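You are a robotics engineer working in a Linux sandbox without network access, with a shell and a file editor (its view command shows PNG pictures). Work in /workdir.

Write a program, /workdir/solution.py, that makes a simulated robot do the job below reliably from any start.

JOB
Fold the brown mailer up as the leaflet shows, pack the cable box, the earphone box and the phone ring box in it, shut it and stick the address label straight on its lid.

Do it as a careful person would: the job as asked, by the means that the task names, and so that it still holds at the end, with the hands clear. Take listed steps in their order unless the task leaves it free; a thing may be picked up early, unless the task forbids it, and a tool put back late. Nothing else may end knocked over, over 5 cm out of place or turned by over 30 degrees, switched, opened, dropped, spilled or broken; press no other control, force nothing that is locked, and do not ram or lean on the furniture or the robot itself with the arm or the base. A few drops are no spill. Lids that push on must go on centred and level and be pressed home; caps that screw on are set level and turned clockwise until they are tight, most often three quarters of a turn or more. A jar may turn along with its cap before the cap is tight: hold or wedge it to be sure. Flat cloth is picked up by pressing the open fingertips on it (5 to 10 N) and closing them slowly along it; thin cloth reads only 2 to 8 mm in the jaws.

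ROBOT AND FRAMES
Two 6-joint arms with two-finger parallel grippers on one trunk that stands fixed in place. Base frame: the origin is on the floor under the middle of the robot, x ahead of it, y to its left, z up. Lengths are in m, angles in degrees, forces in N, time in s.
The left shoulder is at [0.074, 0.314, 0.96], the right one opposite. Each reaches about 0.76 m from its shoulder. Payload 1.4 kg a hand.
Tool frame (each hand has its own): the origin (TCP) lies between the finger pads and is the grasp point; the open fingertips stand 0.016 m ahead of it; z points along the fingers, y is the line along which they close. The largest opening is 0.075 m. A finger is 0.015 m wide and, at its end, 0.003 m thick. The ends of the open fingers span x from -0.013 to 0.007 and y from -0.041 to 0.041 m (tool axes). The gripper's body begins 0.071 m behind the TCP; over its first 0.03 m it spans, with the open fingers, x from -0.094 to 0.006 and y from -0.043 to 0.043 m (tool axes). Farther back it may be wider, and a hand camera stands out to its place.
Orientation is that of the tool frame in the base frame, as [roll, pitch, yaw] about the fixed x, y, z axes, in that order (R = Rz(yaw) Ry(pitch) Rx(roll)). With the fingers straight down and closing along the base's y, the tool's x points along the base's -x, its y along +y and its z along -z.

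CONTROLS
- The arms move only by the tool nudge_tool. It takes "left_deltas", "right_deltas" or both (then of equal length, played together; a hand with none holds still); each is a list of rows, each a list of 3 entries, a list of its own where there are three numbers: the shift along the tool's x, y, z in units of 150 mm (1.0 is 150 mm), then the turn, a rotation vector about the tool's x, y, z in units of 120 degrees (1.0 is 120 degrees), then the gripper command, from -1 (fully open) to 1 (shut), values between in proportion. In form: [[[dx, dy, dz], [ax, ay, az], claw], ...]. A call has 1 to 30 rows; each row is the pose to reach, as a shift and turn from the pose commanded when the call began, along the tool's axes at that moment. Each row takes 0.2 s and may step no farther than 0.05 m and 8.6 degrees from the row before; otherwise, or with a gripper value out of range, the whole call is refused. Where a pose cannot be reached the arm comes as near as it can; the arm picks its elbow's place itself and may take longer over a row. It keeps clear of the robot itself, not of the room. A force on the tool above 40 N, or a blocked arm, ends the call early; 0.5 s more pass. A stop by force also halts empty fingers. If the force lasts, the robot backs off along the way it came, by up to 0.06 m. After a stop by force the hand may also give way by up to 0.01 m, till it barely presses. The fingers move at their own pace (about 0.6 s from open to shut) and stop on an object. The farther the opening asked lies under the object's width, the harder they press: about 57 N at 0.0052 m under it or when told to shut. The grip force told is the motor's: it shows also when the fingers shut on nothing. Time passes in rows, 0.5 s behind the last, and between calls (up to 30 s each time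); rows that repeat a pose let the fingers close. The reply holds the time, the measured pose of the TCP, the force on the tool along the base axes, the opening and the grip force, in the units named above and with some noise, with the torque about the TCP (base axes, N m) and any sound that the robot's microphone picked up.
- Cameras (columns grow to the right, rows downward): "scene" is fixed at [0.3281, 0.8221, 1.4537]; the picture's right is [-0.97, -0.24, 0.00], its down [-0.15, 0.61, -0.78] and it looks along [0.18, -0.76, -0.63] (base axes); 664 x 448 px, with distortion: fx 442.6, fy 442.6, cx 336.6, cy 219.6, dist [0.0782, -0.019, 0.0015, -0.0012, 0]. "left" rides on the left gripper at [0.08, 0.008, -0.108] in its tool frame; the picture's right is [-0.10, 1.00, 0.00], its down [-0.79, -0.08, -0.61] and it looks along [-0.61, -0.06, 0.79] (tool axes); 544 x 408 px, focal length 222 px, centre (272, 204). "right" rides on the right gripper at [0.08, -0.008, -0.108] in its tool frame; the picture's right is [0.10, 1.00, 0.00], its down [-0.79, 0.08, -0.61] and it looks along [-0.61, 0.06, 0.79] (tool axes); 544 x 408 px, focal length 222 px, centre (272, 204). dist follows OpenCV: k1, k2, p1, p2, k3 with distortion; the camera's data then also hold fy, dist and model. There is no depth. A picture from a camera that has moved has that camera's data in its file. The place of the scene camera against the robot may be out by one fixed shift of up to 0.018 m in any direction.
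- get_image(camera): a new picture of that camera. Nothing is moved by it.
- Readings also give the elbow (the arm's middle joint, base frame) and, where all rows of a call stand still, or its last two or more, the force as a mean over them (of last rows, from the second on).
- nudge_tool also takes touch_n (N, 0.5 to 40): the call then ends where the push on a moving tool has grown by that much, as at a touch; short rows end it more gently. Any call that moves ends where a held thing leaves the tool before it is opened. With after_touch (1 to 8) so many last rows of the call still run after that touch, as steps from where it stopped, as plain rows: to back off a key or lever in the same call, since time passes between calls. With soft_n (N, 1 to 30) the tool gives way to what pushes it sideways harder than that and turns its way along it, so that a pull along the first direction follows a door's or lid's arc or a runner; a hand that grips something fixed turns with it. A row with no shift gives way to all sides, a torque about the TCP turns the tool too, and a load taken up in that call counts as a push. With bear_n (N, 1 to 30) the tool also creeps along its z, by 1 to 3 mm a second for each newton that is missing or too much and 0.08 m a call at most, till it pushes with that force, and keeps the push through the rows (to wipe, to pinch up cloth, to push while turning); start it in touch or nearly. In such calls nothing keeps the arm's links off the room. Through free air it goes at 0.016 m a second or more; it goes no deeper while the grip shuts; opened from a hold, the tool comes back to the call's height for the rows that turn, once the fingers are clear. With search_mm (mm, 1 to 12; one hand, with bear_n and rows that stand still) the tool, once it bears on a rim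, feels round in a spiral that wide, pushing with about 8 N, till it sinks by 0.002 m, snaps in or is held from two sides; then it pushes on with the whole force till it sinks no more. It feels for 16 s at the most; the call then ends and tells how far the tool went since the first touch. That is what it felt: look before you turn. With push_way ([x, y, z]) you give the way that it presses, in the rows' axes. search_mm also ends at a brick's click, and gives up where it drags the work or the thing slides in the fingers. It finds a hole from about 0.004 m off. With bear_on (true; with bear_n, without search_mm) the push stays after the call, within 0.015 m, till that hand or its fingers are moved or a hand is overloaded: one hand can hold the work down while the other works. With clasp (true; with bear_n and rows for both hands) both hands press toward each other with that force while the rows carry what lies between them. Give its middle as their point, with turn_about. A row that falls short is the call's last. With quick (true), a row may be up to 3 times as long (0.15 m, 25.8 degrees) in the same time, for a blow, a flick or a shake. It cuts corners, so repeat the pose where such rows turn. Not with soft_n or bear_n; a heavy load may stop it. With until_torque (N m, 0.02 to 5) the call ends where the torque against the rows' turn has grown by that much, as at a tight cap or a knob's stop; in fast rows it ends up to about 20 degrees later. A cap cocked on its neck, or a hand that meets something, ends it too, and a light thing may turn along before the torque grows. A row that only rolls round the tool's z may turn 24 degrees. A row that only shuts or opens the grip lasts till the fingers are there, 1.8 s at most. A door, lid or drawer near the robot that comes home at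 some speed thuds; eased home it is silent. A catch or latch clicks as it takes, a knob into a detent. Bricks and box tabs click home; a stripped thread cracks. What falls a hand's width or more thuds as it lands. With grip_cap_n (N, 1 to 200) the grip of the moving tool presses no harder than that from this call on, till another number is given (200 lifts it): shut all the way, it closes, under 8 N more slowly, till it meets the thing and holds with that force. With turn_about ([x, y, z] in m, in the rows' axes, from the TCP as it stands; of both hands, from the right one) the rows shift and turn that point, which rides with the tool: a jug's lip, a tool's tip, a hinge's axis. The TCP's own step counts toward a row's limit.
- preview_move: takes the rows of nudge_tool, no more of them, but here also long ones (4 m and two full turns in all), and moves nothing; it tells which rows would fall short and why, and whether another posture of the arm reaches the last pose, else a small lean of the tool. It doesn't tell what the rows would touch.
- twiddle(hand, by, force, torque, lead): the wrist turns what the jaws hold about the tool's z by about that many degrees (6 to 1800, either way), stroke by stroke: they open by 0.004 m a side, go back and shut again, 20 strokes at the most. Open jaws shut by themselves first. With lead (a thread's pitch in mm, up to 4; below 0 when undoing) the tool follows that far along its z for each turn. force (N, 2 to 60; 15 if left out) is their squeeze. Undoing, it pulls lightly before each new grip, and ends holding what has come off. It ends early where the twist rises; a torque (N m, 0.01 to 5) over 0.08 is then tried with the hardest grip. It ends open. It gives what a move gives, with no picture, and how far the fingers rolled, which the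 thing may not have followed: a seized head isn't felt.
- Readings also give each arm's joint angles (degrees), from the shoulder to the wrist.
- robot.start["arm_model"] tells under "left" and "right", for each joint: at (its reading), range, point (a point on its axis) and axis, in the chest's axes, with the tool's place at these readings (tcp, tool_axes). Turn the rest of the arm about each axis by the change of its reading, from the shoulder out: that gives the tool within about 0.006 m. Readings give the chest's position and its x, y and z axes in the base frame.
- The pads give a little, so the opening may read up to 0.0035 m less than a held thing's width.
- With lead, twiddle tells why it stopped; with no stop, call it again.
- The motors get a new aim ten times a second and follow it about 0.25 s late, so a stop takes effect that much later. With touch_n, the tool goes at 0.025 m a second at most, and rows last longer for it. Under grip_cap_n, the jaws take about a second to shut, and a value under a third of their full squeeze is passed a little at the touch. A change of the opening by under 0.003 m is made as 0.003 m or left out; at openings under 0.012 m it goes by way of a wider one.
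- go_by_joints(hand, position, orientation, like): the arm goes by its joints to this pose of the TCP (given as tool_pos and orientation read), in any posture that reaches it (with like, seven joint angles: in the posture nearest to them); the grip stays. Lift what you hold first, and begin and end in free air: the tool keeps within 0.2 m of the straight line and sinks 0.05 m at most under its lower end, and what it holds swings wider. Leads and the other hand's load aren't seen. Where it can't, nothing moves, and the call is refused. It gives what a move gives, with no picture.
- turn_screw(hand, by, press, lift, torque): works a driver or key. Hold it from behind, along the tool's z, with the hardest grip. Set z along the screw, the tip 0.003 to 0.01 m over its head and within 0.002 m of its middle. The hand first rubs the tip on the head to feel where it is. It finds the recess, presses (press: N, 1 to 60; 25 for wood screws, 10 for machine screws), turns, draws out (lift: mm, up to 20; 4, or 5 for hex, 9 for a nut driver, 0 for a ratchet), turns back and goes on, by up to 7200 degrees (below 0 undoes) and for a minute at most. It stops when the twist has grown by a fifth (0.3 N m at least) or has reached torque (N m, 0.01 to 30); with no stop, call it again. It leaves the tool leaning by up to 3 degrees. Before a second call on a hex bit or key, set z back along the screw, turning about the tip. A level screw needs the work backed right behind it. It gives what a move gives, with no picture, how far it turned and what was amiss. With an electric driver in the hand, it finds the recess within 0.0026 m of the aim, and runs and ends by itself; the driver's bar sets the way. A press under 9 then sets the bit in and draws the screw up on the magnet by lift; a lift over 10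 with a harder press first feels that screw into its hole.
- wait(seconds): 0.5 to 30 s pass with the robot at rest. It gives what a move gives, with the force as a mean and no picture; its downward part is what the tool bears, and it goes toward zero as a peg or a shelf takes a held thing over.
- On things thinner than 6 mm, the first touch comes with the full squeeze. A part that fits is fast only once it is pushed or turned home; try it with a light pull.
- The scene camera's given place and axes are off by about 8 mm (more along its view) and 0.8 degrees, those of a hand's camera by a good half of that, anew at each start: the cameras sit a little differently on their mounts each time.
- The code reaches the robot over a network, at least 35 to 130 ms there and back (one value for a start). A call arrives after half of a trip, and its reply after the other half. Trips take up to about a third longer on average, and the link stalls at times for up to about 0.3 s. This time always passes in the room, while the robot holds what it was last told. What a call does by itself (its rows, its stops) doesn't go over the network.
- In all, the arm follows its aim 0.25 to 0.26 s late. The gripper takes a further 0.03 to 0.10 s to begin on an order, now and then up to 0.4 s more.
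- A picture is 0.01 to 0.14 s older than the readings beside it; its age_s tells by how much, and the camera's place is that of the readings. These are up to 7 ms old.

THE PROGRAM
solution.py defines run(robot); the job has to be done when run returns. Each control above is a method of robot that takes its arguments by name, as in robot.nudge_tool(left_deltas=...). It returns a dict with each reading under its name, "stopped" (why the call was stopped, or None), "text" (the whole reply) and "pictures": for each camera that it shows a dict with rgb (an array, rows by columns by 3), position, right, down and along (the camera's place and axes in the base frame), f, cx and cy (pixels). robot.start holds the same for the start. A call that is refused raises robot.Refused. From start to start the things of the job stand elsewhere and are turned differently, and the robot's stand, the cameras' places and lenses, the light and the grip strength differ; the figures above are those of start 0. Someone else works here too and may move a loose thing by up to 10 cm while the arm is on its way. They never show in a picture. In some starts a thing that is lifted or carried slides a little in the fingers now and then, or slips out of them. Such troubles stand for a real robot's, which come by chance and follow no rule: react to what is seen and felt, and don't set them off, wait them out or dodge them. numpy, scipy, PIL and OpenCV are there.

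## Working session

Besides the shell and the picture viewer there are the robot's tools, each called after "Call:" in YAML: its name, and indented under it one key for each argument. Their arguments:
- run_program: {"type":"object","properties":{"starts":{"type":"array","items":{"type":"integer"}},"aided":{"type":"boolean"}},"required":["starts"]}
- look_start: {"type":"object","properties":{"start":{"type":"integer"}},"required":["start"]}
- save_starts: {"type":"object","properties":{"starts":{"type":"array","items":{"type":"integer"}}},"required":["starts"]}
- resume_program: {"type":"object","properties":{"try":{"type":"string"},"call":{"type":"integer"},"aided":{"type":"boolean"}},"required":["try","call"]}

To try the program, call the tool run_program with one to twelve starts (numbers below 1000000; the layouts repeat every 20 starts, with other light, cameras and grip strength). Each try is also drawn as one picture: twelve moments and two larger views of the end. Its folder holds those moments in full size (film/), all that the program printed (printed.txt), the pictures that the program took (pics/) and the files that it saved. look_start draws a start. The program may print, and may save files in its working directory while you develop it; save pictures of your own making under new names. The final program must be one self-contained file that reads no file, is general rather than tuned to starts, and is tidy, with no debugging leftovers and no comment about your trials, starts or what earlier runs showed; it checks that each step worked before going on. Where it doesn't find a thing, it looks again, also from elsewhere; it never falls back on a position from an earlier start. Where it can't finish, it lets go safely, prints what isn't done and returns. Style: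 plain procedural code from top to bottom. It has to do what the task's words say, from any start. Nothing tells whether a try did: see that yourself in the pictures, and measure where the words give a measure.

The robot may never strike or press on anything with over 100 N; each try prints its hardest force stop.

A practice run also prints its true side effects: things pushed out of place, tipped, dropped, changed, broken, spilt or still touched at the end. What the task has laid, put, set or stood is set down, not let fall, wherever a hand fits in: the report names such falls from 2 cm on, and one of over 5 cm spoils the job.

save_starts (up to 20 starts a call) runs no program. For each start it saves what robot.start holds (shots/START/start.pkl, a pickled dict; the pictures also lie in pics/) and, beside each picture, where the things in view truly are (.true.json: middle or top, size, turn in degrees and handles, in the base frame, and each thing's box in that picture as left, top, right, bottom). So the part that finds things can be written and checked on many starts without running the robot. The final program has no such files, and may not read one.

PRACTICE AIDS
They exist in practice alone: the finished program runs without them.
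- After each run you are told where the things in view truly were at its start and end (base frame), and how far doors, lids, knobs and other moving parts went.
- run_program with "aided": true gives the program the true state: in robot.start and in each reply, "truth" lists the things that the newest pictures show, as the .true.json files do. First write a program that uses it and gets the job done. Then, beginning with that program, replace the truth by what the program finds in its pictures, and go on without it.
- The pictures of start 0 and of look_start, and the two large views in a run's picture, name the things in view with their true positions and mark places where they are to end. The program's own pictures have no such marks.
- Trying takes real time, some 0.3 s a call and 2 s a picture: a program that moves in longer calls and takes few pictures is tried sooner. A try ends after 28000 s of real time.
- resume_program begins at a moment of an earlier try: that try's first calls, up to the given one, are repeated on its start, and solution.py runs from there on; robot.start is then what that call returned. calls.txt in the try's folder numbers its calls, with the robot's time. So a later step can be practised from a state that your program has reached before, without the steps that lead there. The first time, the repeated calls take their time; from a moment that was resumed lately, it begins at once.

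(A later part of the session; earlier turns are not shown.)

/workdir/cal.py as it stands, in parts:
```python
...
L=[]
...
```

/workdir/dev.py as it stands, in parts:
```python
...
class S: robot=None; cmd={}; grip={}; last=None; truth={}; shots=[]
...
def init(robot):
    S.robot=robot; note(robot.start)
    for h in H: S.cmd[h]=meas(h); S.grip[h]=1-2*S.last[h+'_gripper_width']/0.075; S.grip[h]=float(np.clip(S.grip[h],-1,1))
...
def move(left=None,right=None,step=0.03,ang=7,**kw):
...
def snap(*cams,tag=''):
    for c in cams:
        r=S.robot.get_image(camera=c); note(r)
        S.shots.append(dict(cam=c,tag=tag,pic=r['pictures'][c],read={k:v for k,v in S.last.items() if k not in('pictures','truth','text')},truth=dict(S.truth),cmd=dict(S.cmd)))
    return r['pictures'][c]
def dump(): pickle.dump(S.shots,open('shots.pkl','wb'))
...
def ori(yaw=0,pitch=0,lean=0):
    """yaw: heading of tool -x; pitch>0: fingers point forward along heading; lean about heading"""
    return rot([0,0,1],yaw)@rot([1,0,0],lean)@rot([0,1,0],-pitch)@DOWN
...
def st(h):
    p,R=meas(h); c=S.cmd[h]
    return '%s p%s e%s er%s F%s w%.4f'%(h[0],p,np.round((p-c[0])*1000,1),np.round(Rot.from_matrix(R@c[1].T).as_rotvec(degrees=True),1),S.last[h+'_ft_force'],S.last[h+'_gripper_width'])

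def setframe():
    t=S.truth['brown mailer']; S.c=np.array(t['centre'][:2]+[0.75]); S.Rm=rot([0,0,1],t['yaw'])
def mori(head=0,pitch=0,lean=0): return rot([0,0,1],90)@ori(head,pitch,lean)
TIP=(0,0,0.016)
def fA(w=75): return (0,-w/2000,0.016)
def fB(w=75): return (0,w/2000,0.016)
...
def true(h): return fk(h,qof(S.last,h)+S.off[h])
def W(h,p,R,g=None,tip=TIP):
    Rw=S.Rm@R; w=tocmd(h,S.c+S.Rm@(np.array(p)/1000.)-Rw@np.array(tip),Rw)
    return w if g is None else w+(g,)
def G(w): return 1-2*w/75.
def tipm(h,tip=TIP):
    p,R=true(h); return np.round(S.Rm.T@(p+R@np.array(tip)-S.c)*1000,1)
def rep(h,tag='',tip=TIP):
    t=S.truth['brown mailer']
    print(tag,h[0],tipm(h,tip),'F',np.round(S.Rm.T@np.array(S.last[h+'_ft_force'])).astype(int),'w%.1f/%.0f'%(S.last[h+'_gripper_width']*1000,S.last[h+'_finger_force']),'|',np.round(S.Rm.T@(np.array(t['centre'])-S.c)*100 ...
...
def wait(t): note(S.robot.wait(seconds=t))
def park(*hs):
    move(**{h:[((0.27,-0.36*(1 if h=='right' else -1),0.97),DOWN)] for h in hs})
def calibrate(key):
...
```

```bash
cd /workdir; cat cal.py; cat solution.py; cat rect.py mont.py; ls runs
```

```text
import numpy as np, cv2
from kin import *
from scipy.optimize import least_squares
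from scipy.ndimage import gaussian_filter1d, map_coordinates, gaussian_filter
OUT=np.array([[6.4, 39.59, 11.15], [6.47, 40.38, 6.3], [6.54, 41.45, 0.24], [6.64, 42.59, -7.03], [6.75, 44.42, -15.51], [6.86, 47.96, -24.0], [6.99, 51.89, -33.69], [7.12, 55.89, -43.39], [7.24, 59.57, -53.08]])/1000
INN=np.array([[3.72, 37.33, 14.79], [-1.47, 36.63, 12.97], [-6.88, 36.64, 9.94], [-11.42, 36.76, 5.09], [-16.8, 36.76, -0.97], [-23.0, 37.11, -8.24], [-29.21, 37.46, -15.51], [-36.24, 37.87, -24.0], [-43.89, 38.38, -32.48]])/1000
def nominal(h):
    sg=1 if h=='right' else -1
    r=np.array([0.0974*sg,0.9952,0]); r/=np.linalg.norm(r); a=np.array([-0.6093,0.0596*sg,0.7908]); a-=r*(a@r); a/=np.linalg.norm(a)
    return np.array([0.0798,-0.008*sg,-0.1078]),np.array([r,np.cross(a,r),a]).T
def mount(h,rgb):
    p,R=nominal(h); g=gaussian_filter(rgb[...,0].astype(float)**0.7,0.7)
    t=np.linspace(0,8,25); P=[];S=[]
    for s in(1,-1):
        for c,k in((OUT,s),(INN,-s)):
            P.append(np.array([np.interp(t,np.arange(9),c[:,i]) for i in range(3)]).T*[1,s,1]-[0,.00046,0]); S.append(k)
    P=np.array(P);S=np.array(S)
    def pr(x):
        c=(P-p-x[:3])@(Rot.from_rotvec(x[3:]).as_matrix()@R); return c[...,:2]/c[...,2:]*222.2+[271.5,203.5]
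    d=np.gradient(pr(np.zeros(6)),axis=1); d/=np.linalg.norm(d,axis=2)[...,None]; N=d[...,::-1]*[1,-1]*S[:,None,None]
    at=lambda U:map_coordinates(g,[U[...,1],U[...,0]],order=1)
    best=(-1e9,)
    for dz in(-.009,-.0045,0,.0045,.009):
        for a in np.arange(-.01,.0101,.001):
            for b in np.arange(-.01,.0101,.001):
                x=np.r_[R@[a,b,dz],0,0,0]; U=pr(x); sc=np.clip(at(U+1.5*N)-at(U-1.5*N),-5,5).sum()
                if sc>best[0]: best=(sc,x)
    x=best[1]
    for r in(3,2,2):
        U=pr(x); t=np.arange(-r,r+.01,.25); d=gaussian_filter1d(at(U[:,:,None]+t[:,None]*N[:,:,None]),2,axis=2,order=1)
        k=d[...,1:-1].argmax(2)[...,None]+1; a,b,c=[np.take_along_axis(d,k+i,2)[...,0] for i in(-1,0,1)]
        Q=U+N*(t[k[...,0]]+.25*np.clip(.5*(a-c)/(a-2*b+c-1e-9),-1,1))[...,None]; w=np.clip(b/.6,0,1)
        x=least_squares(lambda x:np.r_[(((pr(x)-Q)*N).sum(2)*w/.3).ravel(),x[:3]/.004,x[3:]/.003],x,loss='soft_l1',x_scale=.001).x
    return p+x[:3],Rot.from_rotvec(x[3:]).as_matrix()@R,x
L=[]
for s in(1,-1):
    L+=[((s*.0883,-.048),(s*.0883,-.015)),((s*.0883,.015),(s*.0883,.048)),((s*.14975,-.045),(s*.14975,.045)),((s*.085,.058),(s*.085,.105)),((s*.085,-.058),(s*.085,-.105)),((s*.0768,.115),(s*.0768,.2)),((-.075,s*.0515),(0,s*.0515)),((0,s*.0515),(.075,s*.0515)),((0,.1093),(s*.07,.1093)),((0,.209),(s*.07,.209))]
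def pin(P,p,R):
    c=(P-p)@R; return c[...,:2]/np.maximum(c[...,2:],1e-3)*222.2+[271.5,203.5]
def crease_obs(rgb,p,R,c,Rm,rng):
    rgb=rgb.astype(float); g=np.log(rgb.mean(2)+5); red=cv2.GaussianBlur((rgb[...,0]-rgb[...,2])/(rgb.sum(2)+5),(0,0),1.5); obs=[]
    for a,b in L:
        a=np.r_[a,.003];b=np.r_[b,.003];d=b-a;l=np.linalg.norm(d);d/=l;n=np.array([-d[1],d[0],0])
        k=max(1,int(l/0.016))
        for j in range(k):
            u=(j+np.linspace(0,1,12))*l/k; v=np.arange(-rng-.006,rng+.006,.0004)
            uv=pin((a+u[:,None,None]*d+v[None,:,None]*n)@Rm.T+c,p,R)
            if uv.min()<2 or uv[...,0].max()>541 or uv[...,1].max()>405: continue
            if map_coordinates(red,[uv[...,1],uv[...,0]],order=1)[:,15:-15].mean(0).min()<0.05: continue
            pr=map_coordinates(g,[uv[...,1],uv[...,0]],order=1).mean(0)
            r=gaussian_filter1d(pr,10)-gaussian_filter1d(pr,5); i=15+np.argmax(r[15:-15])
            if r[i]<0.006: continue
            P0=a+u.mean()*d; obs.append((P0@Rm.T+c,Rm@n,pin((P0+v[i]*n)@Rm.T+c,p,R)))
    return tuple(map(np.array,zip(*obs))) if len(obs)>8 else None
def crease_res(ob,p,R):
    P0,N,Q=ob; ray=np.c_[(Q-[271.5,203.5])/222.2,np.ones(len(Q))]@R.T
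    return ((p+ray*((P0[:,2]-p[2])/ray[:,2])[:,None]-P0)*N).sum(1)*1000
AX=np.array([[0,0,1.],[0,1,0],[0,1,0],[0,1,0],[0,0,-1],[1,0,0]])
PT=np.array([[.06,0,.919],[.08,0,.96],[.08,0,1.224],[.325,0,1.284],[.399,0,1.284],[.434,0,1.284]])
Q0=np.array([0,0,90,0,90,0.])
def fk(h,q,full=False):
    sg=1 if h=='right' else -1; R=np.eye(3);t=np.zeros(3);P=[];A=[];F=[]
    for i in range(6):
        ax=AX[i]*(sg if i in(0,4,5) else 1); P.append(R@PT[i]+t);A.append(R@ax)
        r=rot(ax,q[i]-Q0[i]); t=R@(PT[i]-r@PT[i])+t; R=R@r; F.append((R,t))
    o=np.array([0,-.3*sg,0]); p=R@[.5653,0,1.24]+t+o; RR=R@np.array([[0,0,1],[0,1,0],[-1,0,0.]])
    return (p,RR,np.array(P)+o,np.array(A),[(R,t+o) for R,t in F]) if full else (p,RR)
COM=np.array([[.07,0,.95],[.08,0,1.09],[.2,0,1.275],[.385,0,1.32],[.42,0,1.284],[.47,0,1.28]]);MASS=np.array([.1,1.4,1.0,.47,.4,.7])
def torque(h,q):
    p,R,P,A,F=fk(h,q,True); C=np.array([R@c+t for (R,t),c in zip(F,COM)])
    return np.array([A[i]@np.cross(C[i:]-P[i],MASS[i:,None]*[0,0,-9.81]).sum(0) for i in range(6)])
def qof(read,h): return aik(h,np.array(read[h+'_tool_pos']),rpy(read[h+'_orientation']))
import sys; sys.path.insert(0,'/workdir')
from dev import *
def run(robot):
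    init(robot); setframe(); calibrate('7'); park('left')
    h='right'; x=35
    def O(a): return mori(90,0,a)
    B=fA(75)
    move(right=[W(h,(x,-42,60),O(-2),-1,B),W(h,(x,-42,12),O(-2),-1,B)]); rep(h,'A',fB()); rep(h,'B',B)
    move(right=[W(h,(x,-42,-5),O(-2),-1,B)],step=.005); rep(h,'A',fB()); rep(h,'B',B)
    snap('right')
    move(right=[W(h,(x,-42,-5),O(-2),1,fA(67))]*5,grip_cap_n=6); rep(h,'B',fA(67))
    for a in (5,10,20,30,40):
        move(right=[W(h,(x,-42,-5),O(a),1,fA(67))]); rep(h,a,fA(S.last[h+'_gripper_width']*1000))
    snap('right','scene')
    move(right=[W(h,(x,-42,-5),O(40),-1,fA(67))]*3); rep(h)
    wait(5); rep(h)
    dump()
import pickle,numpy as np,cv2
from kin import *
np.set_printoptions(precision=4,suppress=True,linewidth=200)
def camR(pic):
    U,_,V=np.linalg.svd(np.array([pic['right'],pic['down'],pic['along']]).T); return U@V
def proj(pic,P,pos=None,R=None):
    pos=pic['position'] if pos is None else pos; R=camR(pic) if R is None else R
    c=(P-pos)@R; z=np.maximum(c[...,2],1e-3); x=c[...,0]/z; y=c[...,1]/z
    if 'dist' in pic:
        k1,k2,p1,p2,k3=pic['dist']; r=x*x+y*y; f=1+k1*r+k2*r*r+k3*r**3
        x,y=x*f+2*p1*x*y+p2*(r+2*x*x),y*f+p1*(r+2*y*y)+2*p2*x*y
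    return np.stack([pic['f']*x+pic['cx']-0.5,pic.get('fy',pic['f'])*y+pic['cy']-0.5],-1)
def mframe(t):
    return np.array(t['centre'][:2]+[0.75]),rot([0,0,1],t['yaw'])
def rectify(pic,c,Rm,pos=None,R=None,res=0.001,ext=(-0.24,0.24,-0.14,0.29),z=0.003):
    X,Y=np.meshgrid(np.arange(ext[0],ext[1],res),np.arange(ext[3],ext[2],-res))
    P=np.stack([X,Y,np.full_like(X,z)],-1)@Rm.T+c
    uv=proj(pic,P,pos,R).astype(np.float32)
    return cv2.remap(pic['rgb'],uv[...,0],uv[...,1],cv2.INTER_CUBIC)
if __name__=='__main__':
    sh=pickle.load(open('runs/003_start7/shots.pkl','rb'))
    ims=[]
    for s in sh[:20]:
        c,Rm=mframe(s['truth']['brown mailer'])
        im=rectify(s['pic'],c,Rm)[...,::-1].copy()
        im=(255*(im/255.)**0.7).astype(np.uint8)
        cv2.rectangle(im,(240-88,290-52),(240+88,290+52),(0,255,0),1)
        ims.append(im)
    ims=[ims[i] for i in (0,1,3,5,7,8,9,10,13,14,16,18)]
    cv2.imwrite('v/a.png',np.vstack([np.hstack(ims[i*4:i*4+4]) for i in range(3)]))
import sys,cv2,numpy as np,glob,os
# usage: mont.py out scale cols files...
out,sc,cols=sys.argv[1],float(sys.argv[2]),int(sys.argv[3])
ims=[]
for f in sys.argv[4:]:
    crop=None
    if '@' in f:
        f,c=f.split('@'); crop=[int(x) for x in c.split(',')]
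    im=cv2.imread(f)
    if crop: im=im[crop[1]:crop[3],crop[0]:crop[2]]
    g=float(os.environ.get('G',0.75))
    im=(255*(im/255.)**g).astype(np.uint8)
    im=cv2.resize(im,None,fx=sc,fy=sc,interpolation=cv2.INTER_CUBIC if sc>1 else cv2.INTER_AREA)
    cv2.putText(im,os.path.basename(f)[:-4],(3,14),0,0.5,(0,255,255),1)
    ims.append(im)
h=max(i.shape[0] for i in ims);w=max(i.shape[1] for i in ims)
rows=(len(ims)+cols-1)//cols
M=np.zeros((rows*h,cols*w,3),np.uint8)
for k,i in enumerate(ims): M[k//cols*h:k//cols*h+i.shape[0],k%cols*w:k%cols*w+i.shape[1]]=i
cv2.imwrite(out,M)
002_start0
003_start7
004_start7
005_start7
006_start7
007_start7
008_start7
009_start7
010_start7
```

View /workdir/start0/pics/000_scene.png

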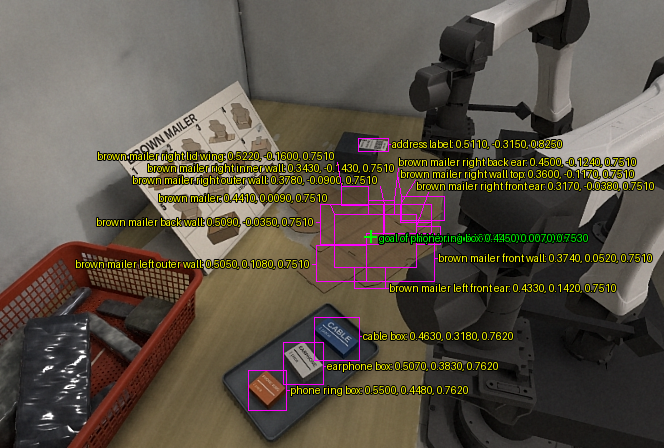

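```bash
cd /workdir; python3 - <<'E'
import json,glob,numpy as np
for s in range(20):
    T={}
    for f in glob.glob(f'shots/{s}/pics/*.true.json'):
        d=json.load(open(f)); d=d if isinstance(d,list) else d.get('things',d)
        for t in d: T[t['name']]=t
    if s==0: print(list(T)); print(T['address label'])
    def g(n):
        t=T.get(n); return '%s'%('(%.3f %.3f %4.0f)'%(*t['centre'][:2],t['yaw']) if t else '(none)')
    print(s,'M',g('brown mailer'),'L',g('address label'),'C',g('cable box'),'E',g('earphone box'),'R',g('phone ring box'))
E
```

```text
['brown mailer', 'cable box', 'brown mailer inside', 'earphone box', 'phone ring box', 'address label', 'brown mailer right front ear', 'brown mailer right outer wall', 'brown mailer right wall top', 'brown mailer right inner wall', 'brown mailer front wall', 'brown mailer right back ear', 'brown mailer back wall', 'brown mailer left front ear', 'brown mailer left outer wall', 'brown mailer right lid wing']
{'name': 'address label', 'centre': [0.511, -0.315, 0.825], 'size': [0.056, 0.078, 0.0], 'yaw': -90.0, 'tilt': 0, 'foot_top_z': [0.825, 0.826]}
0 M (0.441 0.009 -123) L (0.511 -0.315  -90) C (0.463 0.318  149) E (0.507 0.383  141) R (0.550 0.448  152)
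1 M (0.418 0.043  -58) L (0.454 -0.355  -88) C (0.438 0.452  -22) E (0.406 0.381  -30) R (0.373 0.310  -19)
2 M (0.359 0.029 -118) L (0.461 -0.365  -90) C (0.357 0.289  142) E (0.408 0.349  134) R (0.459 0.408  145)
3 M (0.430 -0.072 -104) L (0.512 -0.431  -89) C (0.527 0.238 -113) E (0.457 0.272 -121) R (0.387 0.306 -110)
4 M (0.274 -0.079  -81) L (0.361 -0.415  -90) C (0.290 0.231  160) E (0.321 0.303  152) R (0.352 0.375  163)
5 M (0.360 -0.032 -121) L (0.408 -0.407  -89) C (0.485 0.416  -43) E (0.429 0.361  -51) R (0.373 0.307  -40)
6 M (0.303 0.051 -109) L (0.361 -0.315  -90) C (0.338 0.469    7) E (0.343 0.391   -1) R (0.349 0.313   10)
7 M (0.306 0.012  -93) L (0.411 -0.315  -90) C (0.475 0.304 -140) E (0.428 0.366 -148) R (0.381 0.428 -137)
8 M (0.290 0.091  -91) L (0.411 -0.265  -90) C (0.415 0.383  149) E (0.458 0.447  141) R (0.502 0.512  152)
9 M (0.324 -0.079  -93) L (0.411 -0.415  -90) C (0.395 0.192 -175) E (0.392 0.270  177) R (0.390 0.348 -172)
10 M (0.420 -0.037  -96) L (0.511 -0.415  -90) C (0.519 0.364   41) E (0.568 0.303   33) R (0.616 0.242   44)
11 M (0.341 0.075 -102) L (0.461 -0.265  -90) C (0.500 0.383 -115) E (0.431 0.420 -123) R (0.362 0.457 -112)
12 M (0.382 -0.059  -68) L (0.411 -0.415  -90) C (0.459 0.383  -29) E (0.417 0.317  -37) R (0.375 0.251  -26)
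13 M (0.286 -0.081 -104) L (0.361 -0.415  -90) C (0.338 0.367   55) E (0.400 0.320   47) R (0.462 0.272   58)
14 M (0.242 -0.047  -73) L (0.361 -0.365  -90) C (0.473 0.324  -73) E (0.397 0.305  -81) R (0.321 0.286  -70)
15 M (0.249 -0.083 -104) L (0.361 -0.465  -90) C (0.235 0.235   80) E (0.311 0.217   72) R (0.386 0.199   83)
16 M (0.361 -0.014  -67) L (0.454 -0.407 -103) C (0.418 0.333   79) E (0.494 0.314   71) R (0.570 0.296   82)
17 M (0.415 0.028 -111) L (0.461 -0.365  -90) C (0.388 0.335  126) E (0.453 0.378  118) R (0.519 0.421  129)
18 M (0.229 -0.068  -92) L (0.361 -0.365  -90) C (0.383 0.415    9) E (0.391 0.338    1) R (0.399 0.260   12)
19 M (0.311 0.054  -80) L (0.406 -0.354  -91) C (0.373 0.350  155) E (0.410 0.419  147) R (0.446 0.488  158)
```

```bash
cd /workdir; cat > solution.py <<'E'
import sys; sys.path.insert(0,'/workdir')
from dev import *
def run(robot):
    init(robot); setframe(); calibrate('10'); park('left','right')
    h='right'; x=25
    def O(a): return mori(90,0,a)
    B=fA(75)
    move(right=[W(h,(x,-42,60),O(-2),-1,B),W(h,(x,-42,12),O(-2),-1,B)]); rep(h,'A',fB()); rep(h,'B',B)
    move(right=[W(h,(x,-42,-7),O(-2),-1,B)],step=.005); rep(h,'A',fB()); rep(h,'B',B)
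    snap('right')
    move(right=[W(h,(x,-42,-7),O(-2),1,fA(67))]*5,grip_cap_n=7); rep(h,'B',fA(67))
    for a in (5,10,20,30,40,50):
        move(right=[W(h,(x,-42,-7),O(a),1,fA(67))]); rep(h,a,fA(S.last[h+'_gripper_width']*1000))
    snap('right','scene')
    move(right=[W(h,(x,-42,-7),O(50),-1,fA(67))]*3); rep(h)
    wait(5); rep(h)
    dump()
E
```

```text
(no output)
```

Call:
run_program:
  starts: [10]
  aided: true

```text
start 10: the program ran to its end; ended at 62 s after 38 calls; force stops 0; side effects: ob box front is still touched; picture: runs/011_start10/film.png
truly, at the start (base frame, m): brown mailer middle [0.42, -0.037, 0.751], turned -96.0 degrees; cable box middle [0.519, 0.364, 0.762], turned 41.0 degrees; brown mailer inside top [0.424, -0.037, 0.753], turned -96.0 degrees; earphone box middle [0.568, 0.303, 0.762], turned 33.0 degrees; phone ring box middle [0.616, 0.242, 0.762], turned 44.0 degrees; address label middle [0.511, -0.415, 0.825], turned -90.0 degrees; brown mailer right front ear middle [0.33, -0.135, 0.751], turned to -0.0 degrees (shut 90.0, open 0.0); brown mailer front wall middle [0.34, -0.028, 0.751], turned to 0.0 degrees (shut 90.0, open 0.0); brown mailer right outer wall middle [0.407, -0.153, 0.751], turned to -0.0 degrees (shut 90.0, open 0.0); brown mailer right wall top middle [0.404, -0.185, 0.751], turned to -0.0 degrees (shut 90.0, open 0.0); brown mailer right inner wall middle [0.4, -0.217, 0.751], turned to -0.0 degrees (shut 90.0, open 0.0); brown mailer left front ear middle [0.353, 0.079, 0.751], turned to -0.0 degrees (shut 90.0, open 0.0); brown mailer right back ear middle [0.487, -0.152, 0.751], turned to 0.0 degrees (shut 90.0, open 0.0); brown mailer back wall middle [0.5, -0.045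, 0.751], turned to -0.0 degrees (shut 90.0, open 0.0); brown mailer left outer wall middle [0.433, 0.08, 0.751], turned to -0.0 degrees (shut 90.0, open 0.0); brown mailer left wall top middle [0.436, 0.112, 0.751], turned to -0.0 degrees (shut 90.0, open 0.0)
truly, at the end (base frame, m): brown mailer middle [0.438, -0.037, 0.751], turned -96.0 degrees; cable box middle [0.519, 0.364, 0.762], turned 41.0 degrees; brown mailer inside top [0.442, -0.038, 0.753], turned -96.0 degrees; earphone box middle [0.568, 0.303, 0.762], turned 33.0 degrees; phone ring box middle [0.616, 0.242, 0.762], turned 44.0 degrees; address label middle [0.511, -0.415, 0.825], turned -90.0 degrees; brown mailer front wall middle [0.358, -0.029, 0.751], turned to -0.0 degrees (shut 90.0, open 0.0); brown mailer right front ear middle [0.349, -0.136, 0.752], turned to 0.1 degrees (shut 90.0, open 0.0); brown mailer right outer wall middle [0.426, -0.154, 0.752], turned to 0.0 degrees (shut 90.0, open 0.0); brown mailer left front ear middle [0.37, 0.077, 0.752], turned to 0.5 degrees (shut 90.0, open 0.0); brown mailer right wall top middle [0.423, -0.187, 0.752], turned to -0.0 degrees (shut 90.0, open 0.0); brown mailer left outer wall middle [0.45, 0.079, 0.752], turned to 0.1 degrees (shut 90.0, open 0.0); brown mailer back wall middle [0.518, -0.046, 0.752], turned to 0.0 degrees (shut 90.0, open 0.0); brown mailer right inner wall middle [0.42, -0.218, 0.752], turned to -0.0 degrees (shut 90.0, open 0.0); brown mailer right back ear middle [0.506, -0.152, 0.752], turned to 0.0 degrees (shut 90.0, open 0.0); brown mailer left wall top middle [0.453, 0.112, 0.752], turned to -0.0 degrees (shut 90.0, open 0.0)
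truly, parts that move: brown mailer right front ear turns from 90 (shut) to 0 (open) degrees: -0 at the start, -0 to 0.1 on the way, 0.1 at the end; brown mailer front wall turns from 90 (shut) to 0 (open) degrees: 0 at the start, 0 to 0 on the way, -0 at the end; brown mailer right outer wall turns from 90 (shut) to 0 (open) degrees: -0 at the start, -0 to -0 on the way, 0 at the end; brown mailer right wall top turns from 90 (shut) to 0 (open) degrees: -0 at the start, -0 to -0 on the way, -0 at the end; brown mailer right inner wall turns from 90 (shut) to 0 (open) degrees: -0 at the start, -0 to -0 on the way, -0 at the end; brown mailer left front ear turns from 90 (shut) to 0 (open) degrees: -0 at the start, -0 to 0.5 on the way, 0.5 at the end; brown mailer right back ear turns from 90 (shut) to 0 (open) degrees: 0 at the start, 0 to 0 on the way, 0 at the end; brown mailer back wall turns from 90 (shut) to 0 (open) degrees: -0 at the start, -0 to -0 on the way, 0 at the end
right [ 0.2044 -0.5363  1.201  -0.9616  0.6436  0.4781] 0.9661460749415499 5
left [-0.2646 -0.468   0.9756 -0.73   -0.3501 -0.0247] 1.690835434043045 5
A r [  24.8 -116.2   12.3] F [0 0 1] w75.0/0 | [0 0 1] -96.0 0 | 
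B r [ 25.1 -41.3  14.8] F [0 0 1] w75.0/0 | [0 0 1] -96.0 0 | 
A r [  24.4 -115.7    0.5] F [ 1 -1  5] w75.0/0 | [0 0 1] -96.0 0 | 
B r [ 24.7 -40.8   3. ] F [ 1 -1  5] w75.0/0 | [0 0 1] -96.0 0 | 
B r [ 23.6 -43.    3.9] F [-1 -3 10] w36.1/15 | [-2 15  2] -96.0 0 | 
5 r [ 23.1 -67.6   3.5] F [ 1 -1  3] w12.9/0 | [-2 16  2] -96.0 0 | 
10 r [ 22.8 -73.    3.9] F [ 0 -2  2] w0.0/44 | [-1 14  1] -96.0 0 | 
20 r [ 25.2 -73.1   4.9] F [ 2 -2  1] w0.0/43 | [-1 14  2] -96.0 0 | 
30 r [ 24.9 -70.3  10.9] F [ 0 -1  0] w0.0/43 | [-1 14  2] -96.0 0 | 
!! slack right -20.106584422157837 [ 33.7324  87.3743  17.5725 108.1066  64.9861 -57.8041]
   extra: {'right hand out of reach, approached as far as the arm can': 'row 2 (row 2: joint 4 at its end (1 is at the shoulder); short by 0.005 m and 7.0 degrees)'}
STOPPED None
40 r [ 26.3 -70.   12.4] F [-1  0  0] w0.0/43 | [-1 14  2] -96.0 0 | 
!! no ik right [ 0.3664 -0.0565  0.7789]
!! slack right -99 None
   extra: {'right hand out of reach, approached as far as the arm can': 'row 1 (row 1: joint 4 at its end (1 is at the shoulder); short by 0.004 m and 5.0 degrees)'}
STOPPED None
50 r [ 26.  -70.6  11.3] F [ 2 -2  0] w0.0/43 | [-1 14  2] -96.0 0 | 
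!! no ik right [ 0.3664 -0.0565  0.7789]
!! slack right -99 None
   extra: {'right hand out of reach, approached as far as the arm can': 'row 1 (row 1: joint 4 at its end (1 is at the shoulder); short by 0.003 m and 5.0 degrees)'}
STOPPED None
 r [ 25.5 -84.4  28.3] F [ 0 -2  5] w74.8/0 | [-2 18  2] -96.0 0 | 
 r [ 26.  -84.1  28.1] F [ 0 -2  4] w74.8/0 | [-2 18  1] -96.0 0 |
```

```bash
cd /workdir; ls runs/011_start10/pics; cd runs/011_start10/pics; python3 /workdir/mont.py /workdir/v/a.png 1 3 $(ls *.png | tail -3)
```

```text
000_left.json
000_left.png
000_right.json
000_right.png
000_scene.json
000_scene.png
004_right.json
004_right.png
006_right.json
006_right.png
009_right.json
009_right.png
011_right.json
011_right.png
014_right.json
014_right.png
018_left.json
018_left.png
020_left.json
020_left.png
023_left.json
023_left.png
025_left.json
025_left.png
028_left.json
028_left.png
035_right.json
035_right.png
044_right.json
044_right.png
045_scene.json
045_scene.png
```

View /workdir/v/a.png

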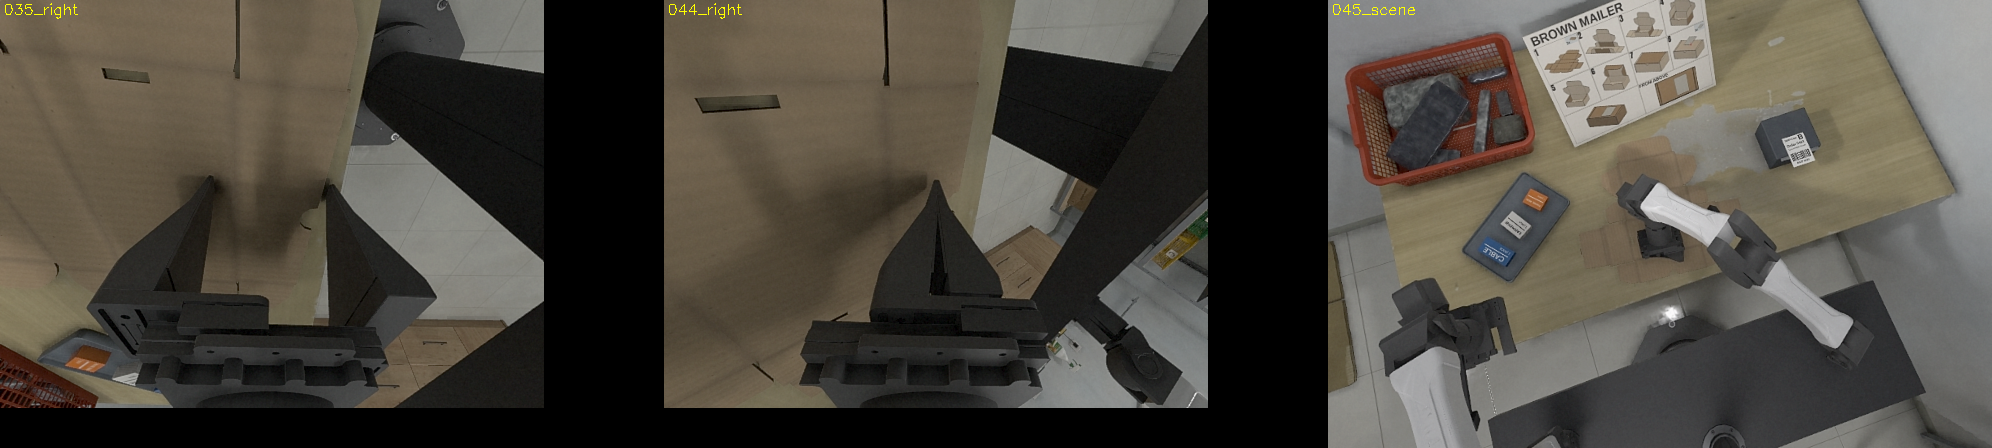

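```bash
cd /workdir; cat > solution.py <<'E'
import sys; sys.path.insert(0,'/workdir')
from dev import *
def ang(n): return S.truth['brown mailer '+n]['now']
def run(robot):
    init(robot); setframe(); calibrate('10'); park('left','right')
    P=mori(0,10,-25)
    move(left=[W('left',(-55,-20,60),P,1),W('left',(-55,-20,10),P,1)]); move(left=[W('left',(-55,-20,-12),P,1)],step=.006); rep('left')
    h='right'; x=45; A=fB(75)
    for lean in (5,15,25,35,45):
      for pre,dz in ((8,2),(16,2),(16,5)):
        O=mori(90,0,-lean); setframe()
        move(right=[W(h,(x,-117,25),O,-1,A)]); move(right=[W(h,(x,-117,-5),O,-1,A)],step=.008); z0=tipm(h,A)
        move(right=[W(h,(x,-117,z0[2]-dz),O,-1,A),W(h,(x,-109.5+pre,z0[2]-dz),O,-1,A)],step=.006); a0=ang('front wall'); t0=tipm(h,A); F0=np.round(S.Rm.T@np.array(S.last[h+'_ft_force']))
        move(right=[W(h,(x,-109.5+pre+1,z0[2]+10),O,-1,A)],step=.004)
        print(lean,pre,dz,z0[1:],t0[1:],F0[1:],a0,'->',tipm(h,A)[1:],np.round(S.Rm.T@np.array(S.last[h+'_ft_force']))[1:],ang('front wall'))
        move(right=[W(h,(x,-122,z0[2]+10),O,-1,A)],step=.01)
    dump()
E
```

```text
(no output)
```

Call:
run_program:
  starts: [10]
  aided: true

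```text
start 10: the program ran to its end; ended at 108 s after 78 calls; force stops 1, the hardest at 42 N; side effects: none; picture: runs/012_start10/film.png
truly, at the start (base frame, m): brown mailer middle [0.42, -0.037, 0.751], turned -96.0 degrees; cable box middle [0.519, 0.364, 0.762], turned 41.0 degrees; brown mailer inside top [0.424, -0.037, 0.753], turned -96.0 degrees; earphone box middle [0.568, 0.303, 0.762], turned 33.0 degrees; phone ring box middle [0.616, 0.242, 0.762], turned 44.0 degrees; address label middle [0.511, -0.415, 0.825], turned -90.0 degrees; brown mailer right front ear middle [0.33, -0.135, 0.751], turned to -0.0 degrees (shut 90.0, open 0.0); brown mailer front wall middle [0.34, -0.028, 0.751], turned to 0.0 degrees (shut 90.0, open 0.0); brown mailer right outer wall middle [0.407, -0.153, 0.751], turned to -0.0 degrees (shut 90.0, open 0.0); brown mailer right wall top middle [0.404, -0.185, 0.751], turned to -0.0 degrees (shut 90.0, open 0.0); brown mailer right inner wall middle [0.4, -0.217, 0.751], turned to -0.0 degrees (shut 90.0, open 0.0); brown mailer left front ear middle [0.353, 0.079, 0.751], turned to -0.0 degrees (shut 90.0, open 0.0); brown mailer right back ear middle [0.487, -0.152, 0.751], turned to 0.0 degrees (shut 90.0, open 0.0); brown mailer back wall middle [0.5, -0.045, 0.751], turned to -0.0 degrees (shut 90.0, open 0.0); brown mailer left outer wall middle [0.433, 0.08, 0.751], turned to -0.0 degrees (shut 90.0, open 0.0); brown mailer left wall top middle [0.436, 0.112, 0.751], turned to -0.0 degrees (shut 90.0, open 0.0)
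truly, at the end (base frame, m): brown mailer middle [0.465, -0.027, 0.752], turned -68.0 degrees; cable box middle [0.519, 0.364, 0.762], turned 41.0 degrees; brown mailer inside top [0.469, -0.025, 0.753], turned -68.0 degrees; earphone box middle [0.568, 0.303, 0.762], turned 33.0 degrees; phone ring box middle [0.616, 0.242, 0.762], turned 44.0 degrees; address label middle [0.511, -0.415, 0.825], turned -90.0 degrees; brown mailer left outer wall middle [0.421, 0.082, 0.752], turned to 0.0 degrees (shut 90.0, open 0.0); brown mailer front wall middle [0.391, -0.057, 0.752], turned to -0.0 degrees (shut 90.0, open 0.0); brown mailer left front ear middle [0.352, 0.043, 0.752], turned to 0.0 degrees (shut 90.0, open 0.0); brown mailer right front ear middle [0.432, -0.156, 0.752], turned to 0.0 degrees (shut 90.0, open 0.0); brown mailer left wall top middle [0.409, 0.112, 0.752], turned to -0.0 degrees (shut 90.0, open 0.0); brown mailer left back ear middle [0.498, 0.103, 0.752], turned to 0.0 degrees (shut 90.0, open 0.0); brown mailer back wall middle [0.54, 0.004, 0.752], turned to -0.0 degrees (shut 90.0, open 0.0); brown mailer left inner wall middle [0.397, 0.142, 0.752], turned to -0.0 degrees (shut 90.0, open 0.0); brown mailer right outer wall middle [0.509, -0.136, 0.752], turned to 0.0 degrees (shut 90.0, open 0.0); brown mailer right wall top middle [0.521, -0.166, 0.752], turned to -0.0 degrees (shut 90.0, open 0.0)
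truly, parts that move: brown mailer right front ear turns from 90 (shut) to 0 (open) degrees: -0 at the start, -0 to -0 on the way, 0 at the end; brown mailer front wall turns from 90 (shut) to 0 (open) degrees: 0 at the start, 0 to 1.7 on the way, -0 at the end; brown mailer right outer wall turns from 90 (shut) to 0 (open) degrees: -0 at the start, -0 to -0 on the way, 0 at the end; brown mailer right wall top turns from 90 (shut) to 0 (open) degrees: -0 at the start, -0 to -0 on the way, -0 at the end; brown mailer right inner wall turns from 90 (shut) to 0 (open) degrees: -0 at the start, -0 to -0 on the way, -0 at the end; brown mailer left front ear turns from 90 (shut) to 0 (open) degrees: -0 at the start, -0 to -0 on the way, 0 at the end; brown mailer right back ear turns from 90 (shut) to 0 (open) degrees: 0 at the start, 0 to 0 on the way, 0 at the end; brown mailer back wall turns from 90 (shut) to 0 (open) degrees: -0 at the start, -0 to -0 on the way, -0 at the end
 l [-54.  -16.4   2.6] F [-2 -2  5] w0.0/46 | [1 1 1] -96.0 0 | 
5 8 2 [-117.7    0. ] [-110.8    0.1] [-0.  1.] 0.0 -> [-106.2    7. ] [-0. -1.] 0.6
5 16 2 [-118.5    0. ] [-105.1    0. ] [-2.  1.] 0.1 -> [-101.6    4.5] [-1. -0.] 1.0
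5 16 5 [-117.3    0. ] [-107.2    0. ] [-1.  1.] 0.8 -> [-101.     5.9] [-2. -1.] 1.0
15 8 2 [-116.2    0.5] [-109.8    0.6] [-1.  1.] 1.0 -> [-106.1    6.7] [-0. -1.] 1.4
15 16 2 [-116.9    0.4] [-107.1    0.6] [-3. -1.] 1.3 -> [-104.7    3.5] [-0. -0.] 1.7
15 16 5 [-117.3    0.4] [-111.3    0.7] [-0. -0.] 1.4 -> [-106.    6.] [ 0. -1.] 1.3
25 8 2 [-116.4    1.1] [-110.9    1.1] [-2. -0.] 1.3 -> [-108.6    5.4] [ 0. -0.] 1.4
25 16 2 [-116.8    1.1] [-109.2    1.2] [-5.  3.] 1.4 -> [-104.1    4. ] [-0. -1.] 1.5
25 16 5 [-115.5    1. ] [-114.1    0.6] [-8.  9.] 1.4 -> [-102.7    5.4] [-0. -1.] 0.8
35 8 2 [-116.9    1.5] [-114.9    1.6] [-6.  6.] 0.8 -> [-108.7    6.1] [ 1. -0.] 0.8
35 16 2 [-116.5    1.4] [-114.6    1.5] [-10.  11.] 0.8 -> [-106.8    4.1] [-1.  0.] 0.8
35 16 5 [-116.6    1.5] [-115.     1.2] [-13.  16.] 0.6 -> [-102.2    7. ] [-1. -2.] 0.0
45 8 2 [-116.2    2.2] [-113.2    2.4] [-7.  8.] 0.0 -> [-106.5    7.2] [1. 0.] 0.0
45 16 2 [-116.9    2.3] [-98.2   2.4] [-1.  2.] 0.0 -> [-95.7   9.9] [-0. -0.] 0.0
   extra: {'stops so far': '1, the hardest at 42 N', 'stopped in row 5 (right hand)': 'the force on the tool passed its limit at 42 N (the readings are from after the stop); the commanded pose is now the measured one'}
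STOPPED stopped in row 5 (right hand): the force on the tool passed its limit at 42 N (the readings are from after the stop); the commanded pose is now the measured one
   extra: {'stops so far': '1, the hardest at 42 N'}
45 16 5 [-116.2    2.2] [-116.5    2.7] [-0. -0.] 0.0 -> [-92.6  11.3] [-0. -0.] -0.0
   extra: {'stops so far': '1, the hardest at 42 N'}
```

```bash
cd /workdir; cat >> dev.py <<'E'
def ang(n): return S.truth['brown mailer '+n]['now']
def force(h): return np.round(S.Rm.T@np.array(S.last[h+'_ft_force'])).astype(int)
def pinat(h,x,y,R,depth=22,g=1):
    move(**{h:[W(h,(x,y,70),R,g),W(h,(x,y,10),R,g)]}); move(**{h:[W(h,(x,y,-depth),R,g)]},step=.008); rep(h,'pin')
E
cat > solution.py <<'E'
import sys; sys.path.insert(0,'/workdir')
from dev import *
def run(robot):
    init(robot); setframe(); calibrate('10'); park('left','right')
    pinat('left',-15,25,mori(-45,35,-15),25)
    h='right'; x=20; w=36; A=fB(w); g=G(w)
    for lean in (0,10,20):
      for pre,dz in ((8,1),(16,1)):
        O=mori(90,20,-lean); setframe()
        move(right=[W(h,(x,-115,25),O,g,A)]); move(right=[W(h,(x,-115,-4),O,g,A)],step=.008); z0=tipm(h,A)
        move(right=[W(h,(x,-115,z0[2]-dz),O,g,A),W(h,(x,-109.5+pre,z0[2]-dz),O,g,A)],step=.006); a0=ang('front wall'); t0=tipm(h,A); F0=force(h)
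        move(right=[W(h,(x,-109.5+pre+1,z0[2]+12),O,g,A)],step=.004)
        print(lean,pre,dz,z0[1:],t0[1:],F0[1:],a0,'->',tipm(h,A)[1:],force(h)[1:],ang('front wall'))
        move(right=[W(h,(x,-122,z0[2]+12),O,g,A)],step=.01)
    O=mori(90,20,-10); setframe(); pre=14
    move(right=[W(h,(x,-115,25),O,g,A)]); move(right=[W(h,(x,-115,-4),O,g,A)],step=.008); z0=tipm(h,A)[2]
    move(right=[W(h,(x,-115,z0-1),O,g,A),W(h,(x,-109.5+pre,z0-1),O,g,A)],step=.006)
    def arc(a,r): return (x,-51.5-r*np.cos(np.radians(a)),z0+58*np.sin(np.radians(a)))
    for a in (10,20,30,45):
        move(right=[W(h,arc(a,58-pre),O,g,A)],step=.004); rep(h,a,A)
    move(right=[W(h,(x,-120,40),O,g,A)]); rep(h,'off',A)
    for y in (-70,-58,-48,-38,-25):
        move(right=[W(h,(x,-105,35),O,g,A),W(h,(x,y,35),O,g,A)],step=.01); a=ang('front wall'); F=force(h)
        move(right=[W(h,(x,y-25,35),O,g,A)],step=.01); print(y,F,a,ang('front wall'))
    wait(20); print(ang('front wall')); snap('scene','right')
    dump()
E
```

```text
(no output)
```

Call:
run_program:
  starts: [10]
  aided: true

```text
start 10: the program ran to its end; ended at 99 s after 54 calls; force stops 0; side effects: ob box is still touched; picture: runs/013_start10/film.png
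truly, at the start (base frame, m): brown mailer middle [0.42, -0.037, 0.751], turned -96.0 degrees; cable box middle [0.519, 0.364, 0.762], turned 41.0 degrees; brown mailer inside top [0.424, -0.037, 0.753], turned -96.0 degrees; earphone box middle [0.568, 0.303, 0.762], turned 33.0 degrees; phone ring box middle [0.616, 0.242, 0.762], turned 44.0 degrees; address label middle [0.511, -0.415, 0.825], turned -90.0 degrees; brown mailer right front ear middle [0.33, -0.135, 0.751], turned to -0.0 degrees (shut 90.0, open 0.0); brown mailer front wall middle [0.34, -0.028, 0.751], turned to 0.0 degrees (shut 90.0, open 0.0); brown mailer right outer wall middle [0.407, -0.153, 0.751], turned to -0.0 degrees (shut 90.0, open 0.0); brown mailer right wall top middle [0.404, -0.185, 0.751], turned to -0.0 degrees (shut 90.0, open 0.0); brown mailer right inner wall middle [0.4, -0.217, 0.751], turned to -0.0 degrees (shut 90.0, open 0.0); brown mailer left front ear middle [0.353, 0.079, 0.751], turned to -0.0 degrees (shut 90.0, open 0.0); brown mailer right back ear middle [0.487, -0.152, 0.751], turned to 0.0 degrees (shut 90.0, open 0.0); brown mailer back wall middle [0.5, -0.045, 0.751], turned to -0.0 degrees (shut 90.0, open 0.0); brown mailer left outer wall middle [0.433, 0.08, 0.751], turned to -0.0 degrees (shut 90.0, open 0.0); brown mailer left wall top middle [0.436, 0.112, 0.751], turned to -0.0 degrees (shut 90.0, open 0.0)
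truly, at the end (base frame, m): brown mailer middle [0.438, -0.051, 0.751], turned -92.0 degrees; cable box middle [0.519, 0.364, 0.762], turned 41.0 degrees; brown mailer inside top [0.442, -0.051, 0.753], turned -92.0 degrees; earphone box middle [0.568, 0.303, 0.762], turned 33.0 degrees; phone ring box middle [0.616, 0.242, 0.762], turned 44.0 degrees; address label middle [0.511, -0.415, 0.825], turned -90.0 degrees; brown mailer back wall middle [0.519, -0.054, 0.751], turned to 0.0 degrees (shut 90.0, open 0.0); brown mailer front wall middle [0.358, -0.049, 0.752], turned to 1.3 degrees (shut 90.0, open 0.0); brown mailer left outer wall middle [0.442, 0.066, 0.752], turned to 0.0 degrees (shut 90.0, open 0.0); brown mailer left back ear middle [0.521, 0.054, 0.752], turned to 0.0 degrees (shut 90.0, open 0.0); brown mailer right front ear middle [0.356, -0.156, 0.752], turned to 0.0 degrees (shut 90.0, open 0.0); brown mailer right outer wall middle [0.435, -0.169, 0.752], turned to 0.0 degrees (shut 90.0, open 0.0); brown mailer left wall top middle [0.443, 0.099, 0.752], turned to -0.0 degrees (shut 90.0, open 0.0); brown mailer left front ear middle [0.363, 0.058, 0.752], turned to 0.0 degrees (shut 90.0, open 0.0); brown mailer right wall top middle [0.434, -0.201, 0.752], turned to -0.0 degrees (shut 90.0, open 0.0); brown mailer lid middle [0.598, -0.056, 0.751], turned to -0.0 degrees (shut 90.0, open 0.0)
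truly, parts that move: brown mailer right front ear turns from 90 (shut) to 0 (open) degrees: -0 at the start, -0 to -0 on the way, 0 at the end; brown mailer front wall turns from 90 (shut) to 0 (open) degrees: 0 at the start, 0 to 1.6 on the way, 1.3 at the end; brown mailer right outer wall turns from 90 (shut) to 0 (open) degrees: -0 at the start, -0 to -0 on the way, 0 at the end; brown mailer right wall top turns from 90 (shut) to 0 (open) degrees: -0 at the start, -0 to -0 on the way, -0 at the end; brown mailer right inner wall turns from 90 (shut) to 0 (open) degrees: -0 at the start, -0 to -0 on the way, -0 at the end; brown mailer left front ear turns from 90 (shut) to 0 (open) degrees: -0 at the start, -0 to -0 on the way, 0 at the end; brown mailer right back ear turns from 90 (shut) to 0 (open) degrees: 0 at the start, 0 to 0 on the way, 0 at the end; brown mailer back wall turns from 90 (shut) to 0 (open) degrees: -0 at the start, -0 to -0 on the way, 0 at the end
pin l [-6.9 38.3  5. ] F [-2 -2  7] w0.0/46 | [ 8 10  1] -96.0 0 | 
0 8 1 [-114.3    3.9] [-106.2    5. ] [0 1] -0.0 -> [-103.7   13.5] [0 0] -0.0
0 16 1 [-115.4    4.1] [-95.7   4.9] [-1  0] 0.0 -> [-95.3  12.6] [-1 -1] 0.0
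10 8 1 [-114.7    2. ] [-110.3    2.5] [-1  1] 0.0 -> [-106.8   10.9] [-1 -1] 0.7
10 16 1 [-114.7    2. ] [-109.7    2. ] [-4  3] 0.6 -> [-103.9    8. ] [0 0] 1.3
20 8 1 [-115.3    2.6] [-110.8    3. ] [-4  2] 1.2 -> [-106.8   10.9] [ 0 -1] 1.3
20 16 1 [-115.8    2.6] [-109.3    2.7] [-2  3] 0.3 -> [-105.3    9.6] [0 0] 1.1
10 r [  22.8 -108.2    5. ] F [ 1 -2  0] w36.1/1 | [1 2 1] -92.0 0 | fw=2
20 r [ 18.5 -97.7  19.4] F [ 0  0 -1] w36.1/0 | [1 2 1] -92.0 0 | fw=1
30 r [ 19.1 -94.6  27.9] F [1 0 0] w36.1/0 | [1 2 1] -92.0 0 | fw=1
45 r [ 19.2 -86.7  38.8] F [0 0 0] w36.1/0 | [1 2 1] -92.0 0 | fw=1
off r [  19.4 -122.6   38.6] F [ 0  1 -1] w36.1/0 | [1 2 1] -92.0 0 | fw=1
-70 [ 0 -1  0] 1.3 1.3
-58 [ 2 -3  0] 1.3 1.3
-48 [ 0 -1  0] 1.3 1.3
-38 [ 0 -1  0] 1.3 1.3
-25 [ 1 -3  0] 1.3 1.3
1.3
```

```bash
cd /workdir; cat > solution.py <<'E'
import sys; sys.path.insert(0,'/workdir')
from dev import *
def run(robot):
    init(robot); setframe(); calibrate('10'); park('left','right'); L=[]
    def log(h,tag): 
        L.append(dict(h=h,tag=tag,cmd=S.cmd[h],read={k:v for k,v in S.last.items() if k not in('pictures','truth','text')}))
    for h,sg in(('right',1),('left',-1)):
        for head,pit,lean,x,y in ((30,5,0,0.40,-0.29),(0,25,20,0.36,-0.27),(80,10,-10,0.38,-0.27)):
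            R=ori(head*sg,pit,lean*sg)
            p=np.array([x,y if h=='right' else 0.2,0.75])
            def go(d,**k): move(**{h:[(p+np.array(d)/1000-R@np.array(TIP),R,1)]},**k)
            go((0,0,60)); log(h,'air'); go((0,0,15)); log(h,'air')
            for d in((0,0,-8),(0,0,-16),(10,0,-16),(0,10,-16),(-12,0,-16),(0,-12,-16),(0,0,-22)):
                go(d,step=.01); log(h,'touch')
            go((0,0,60))
        park(h)
    pickle.dump(L,open('log.pkl','wb'))
E
```

```text
(no output)
```

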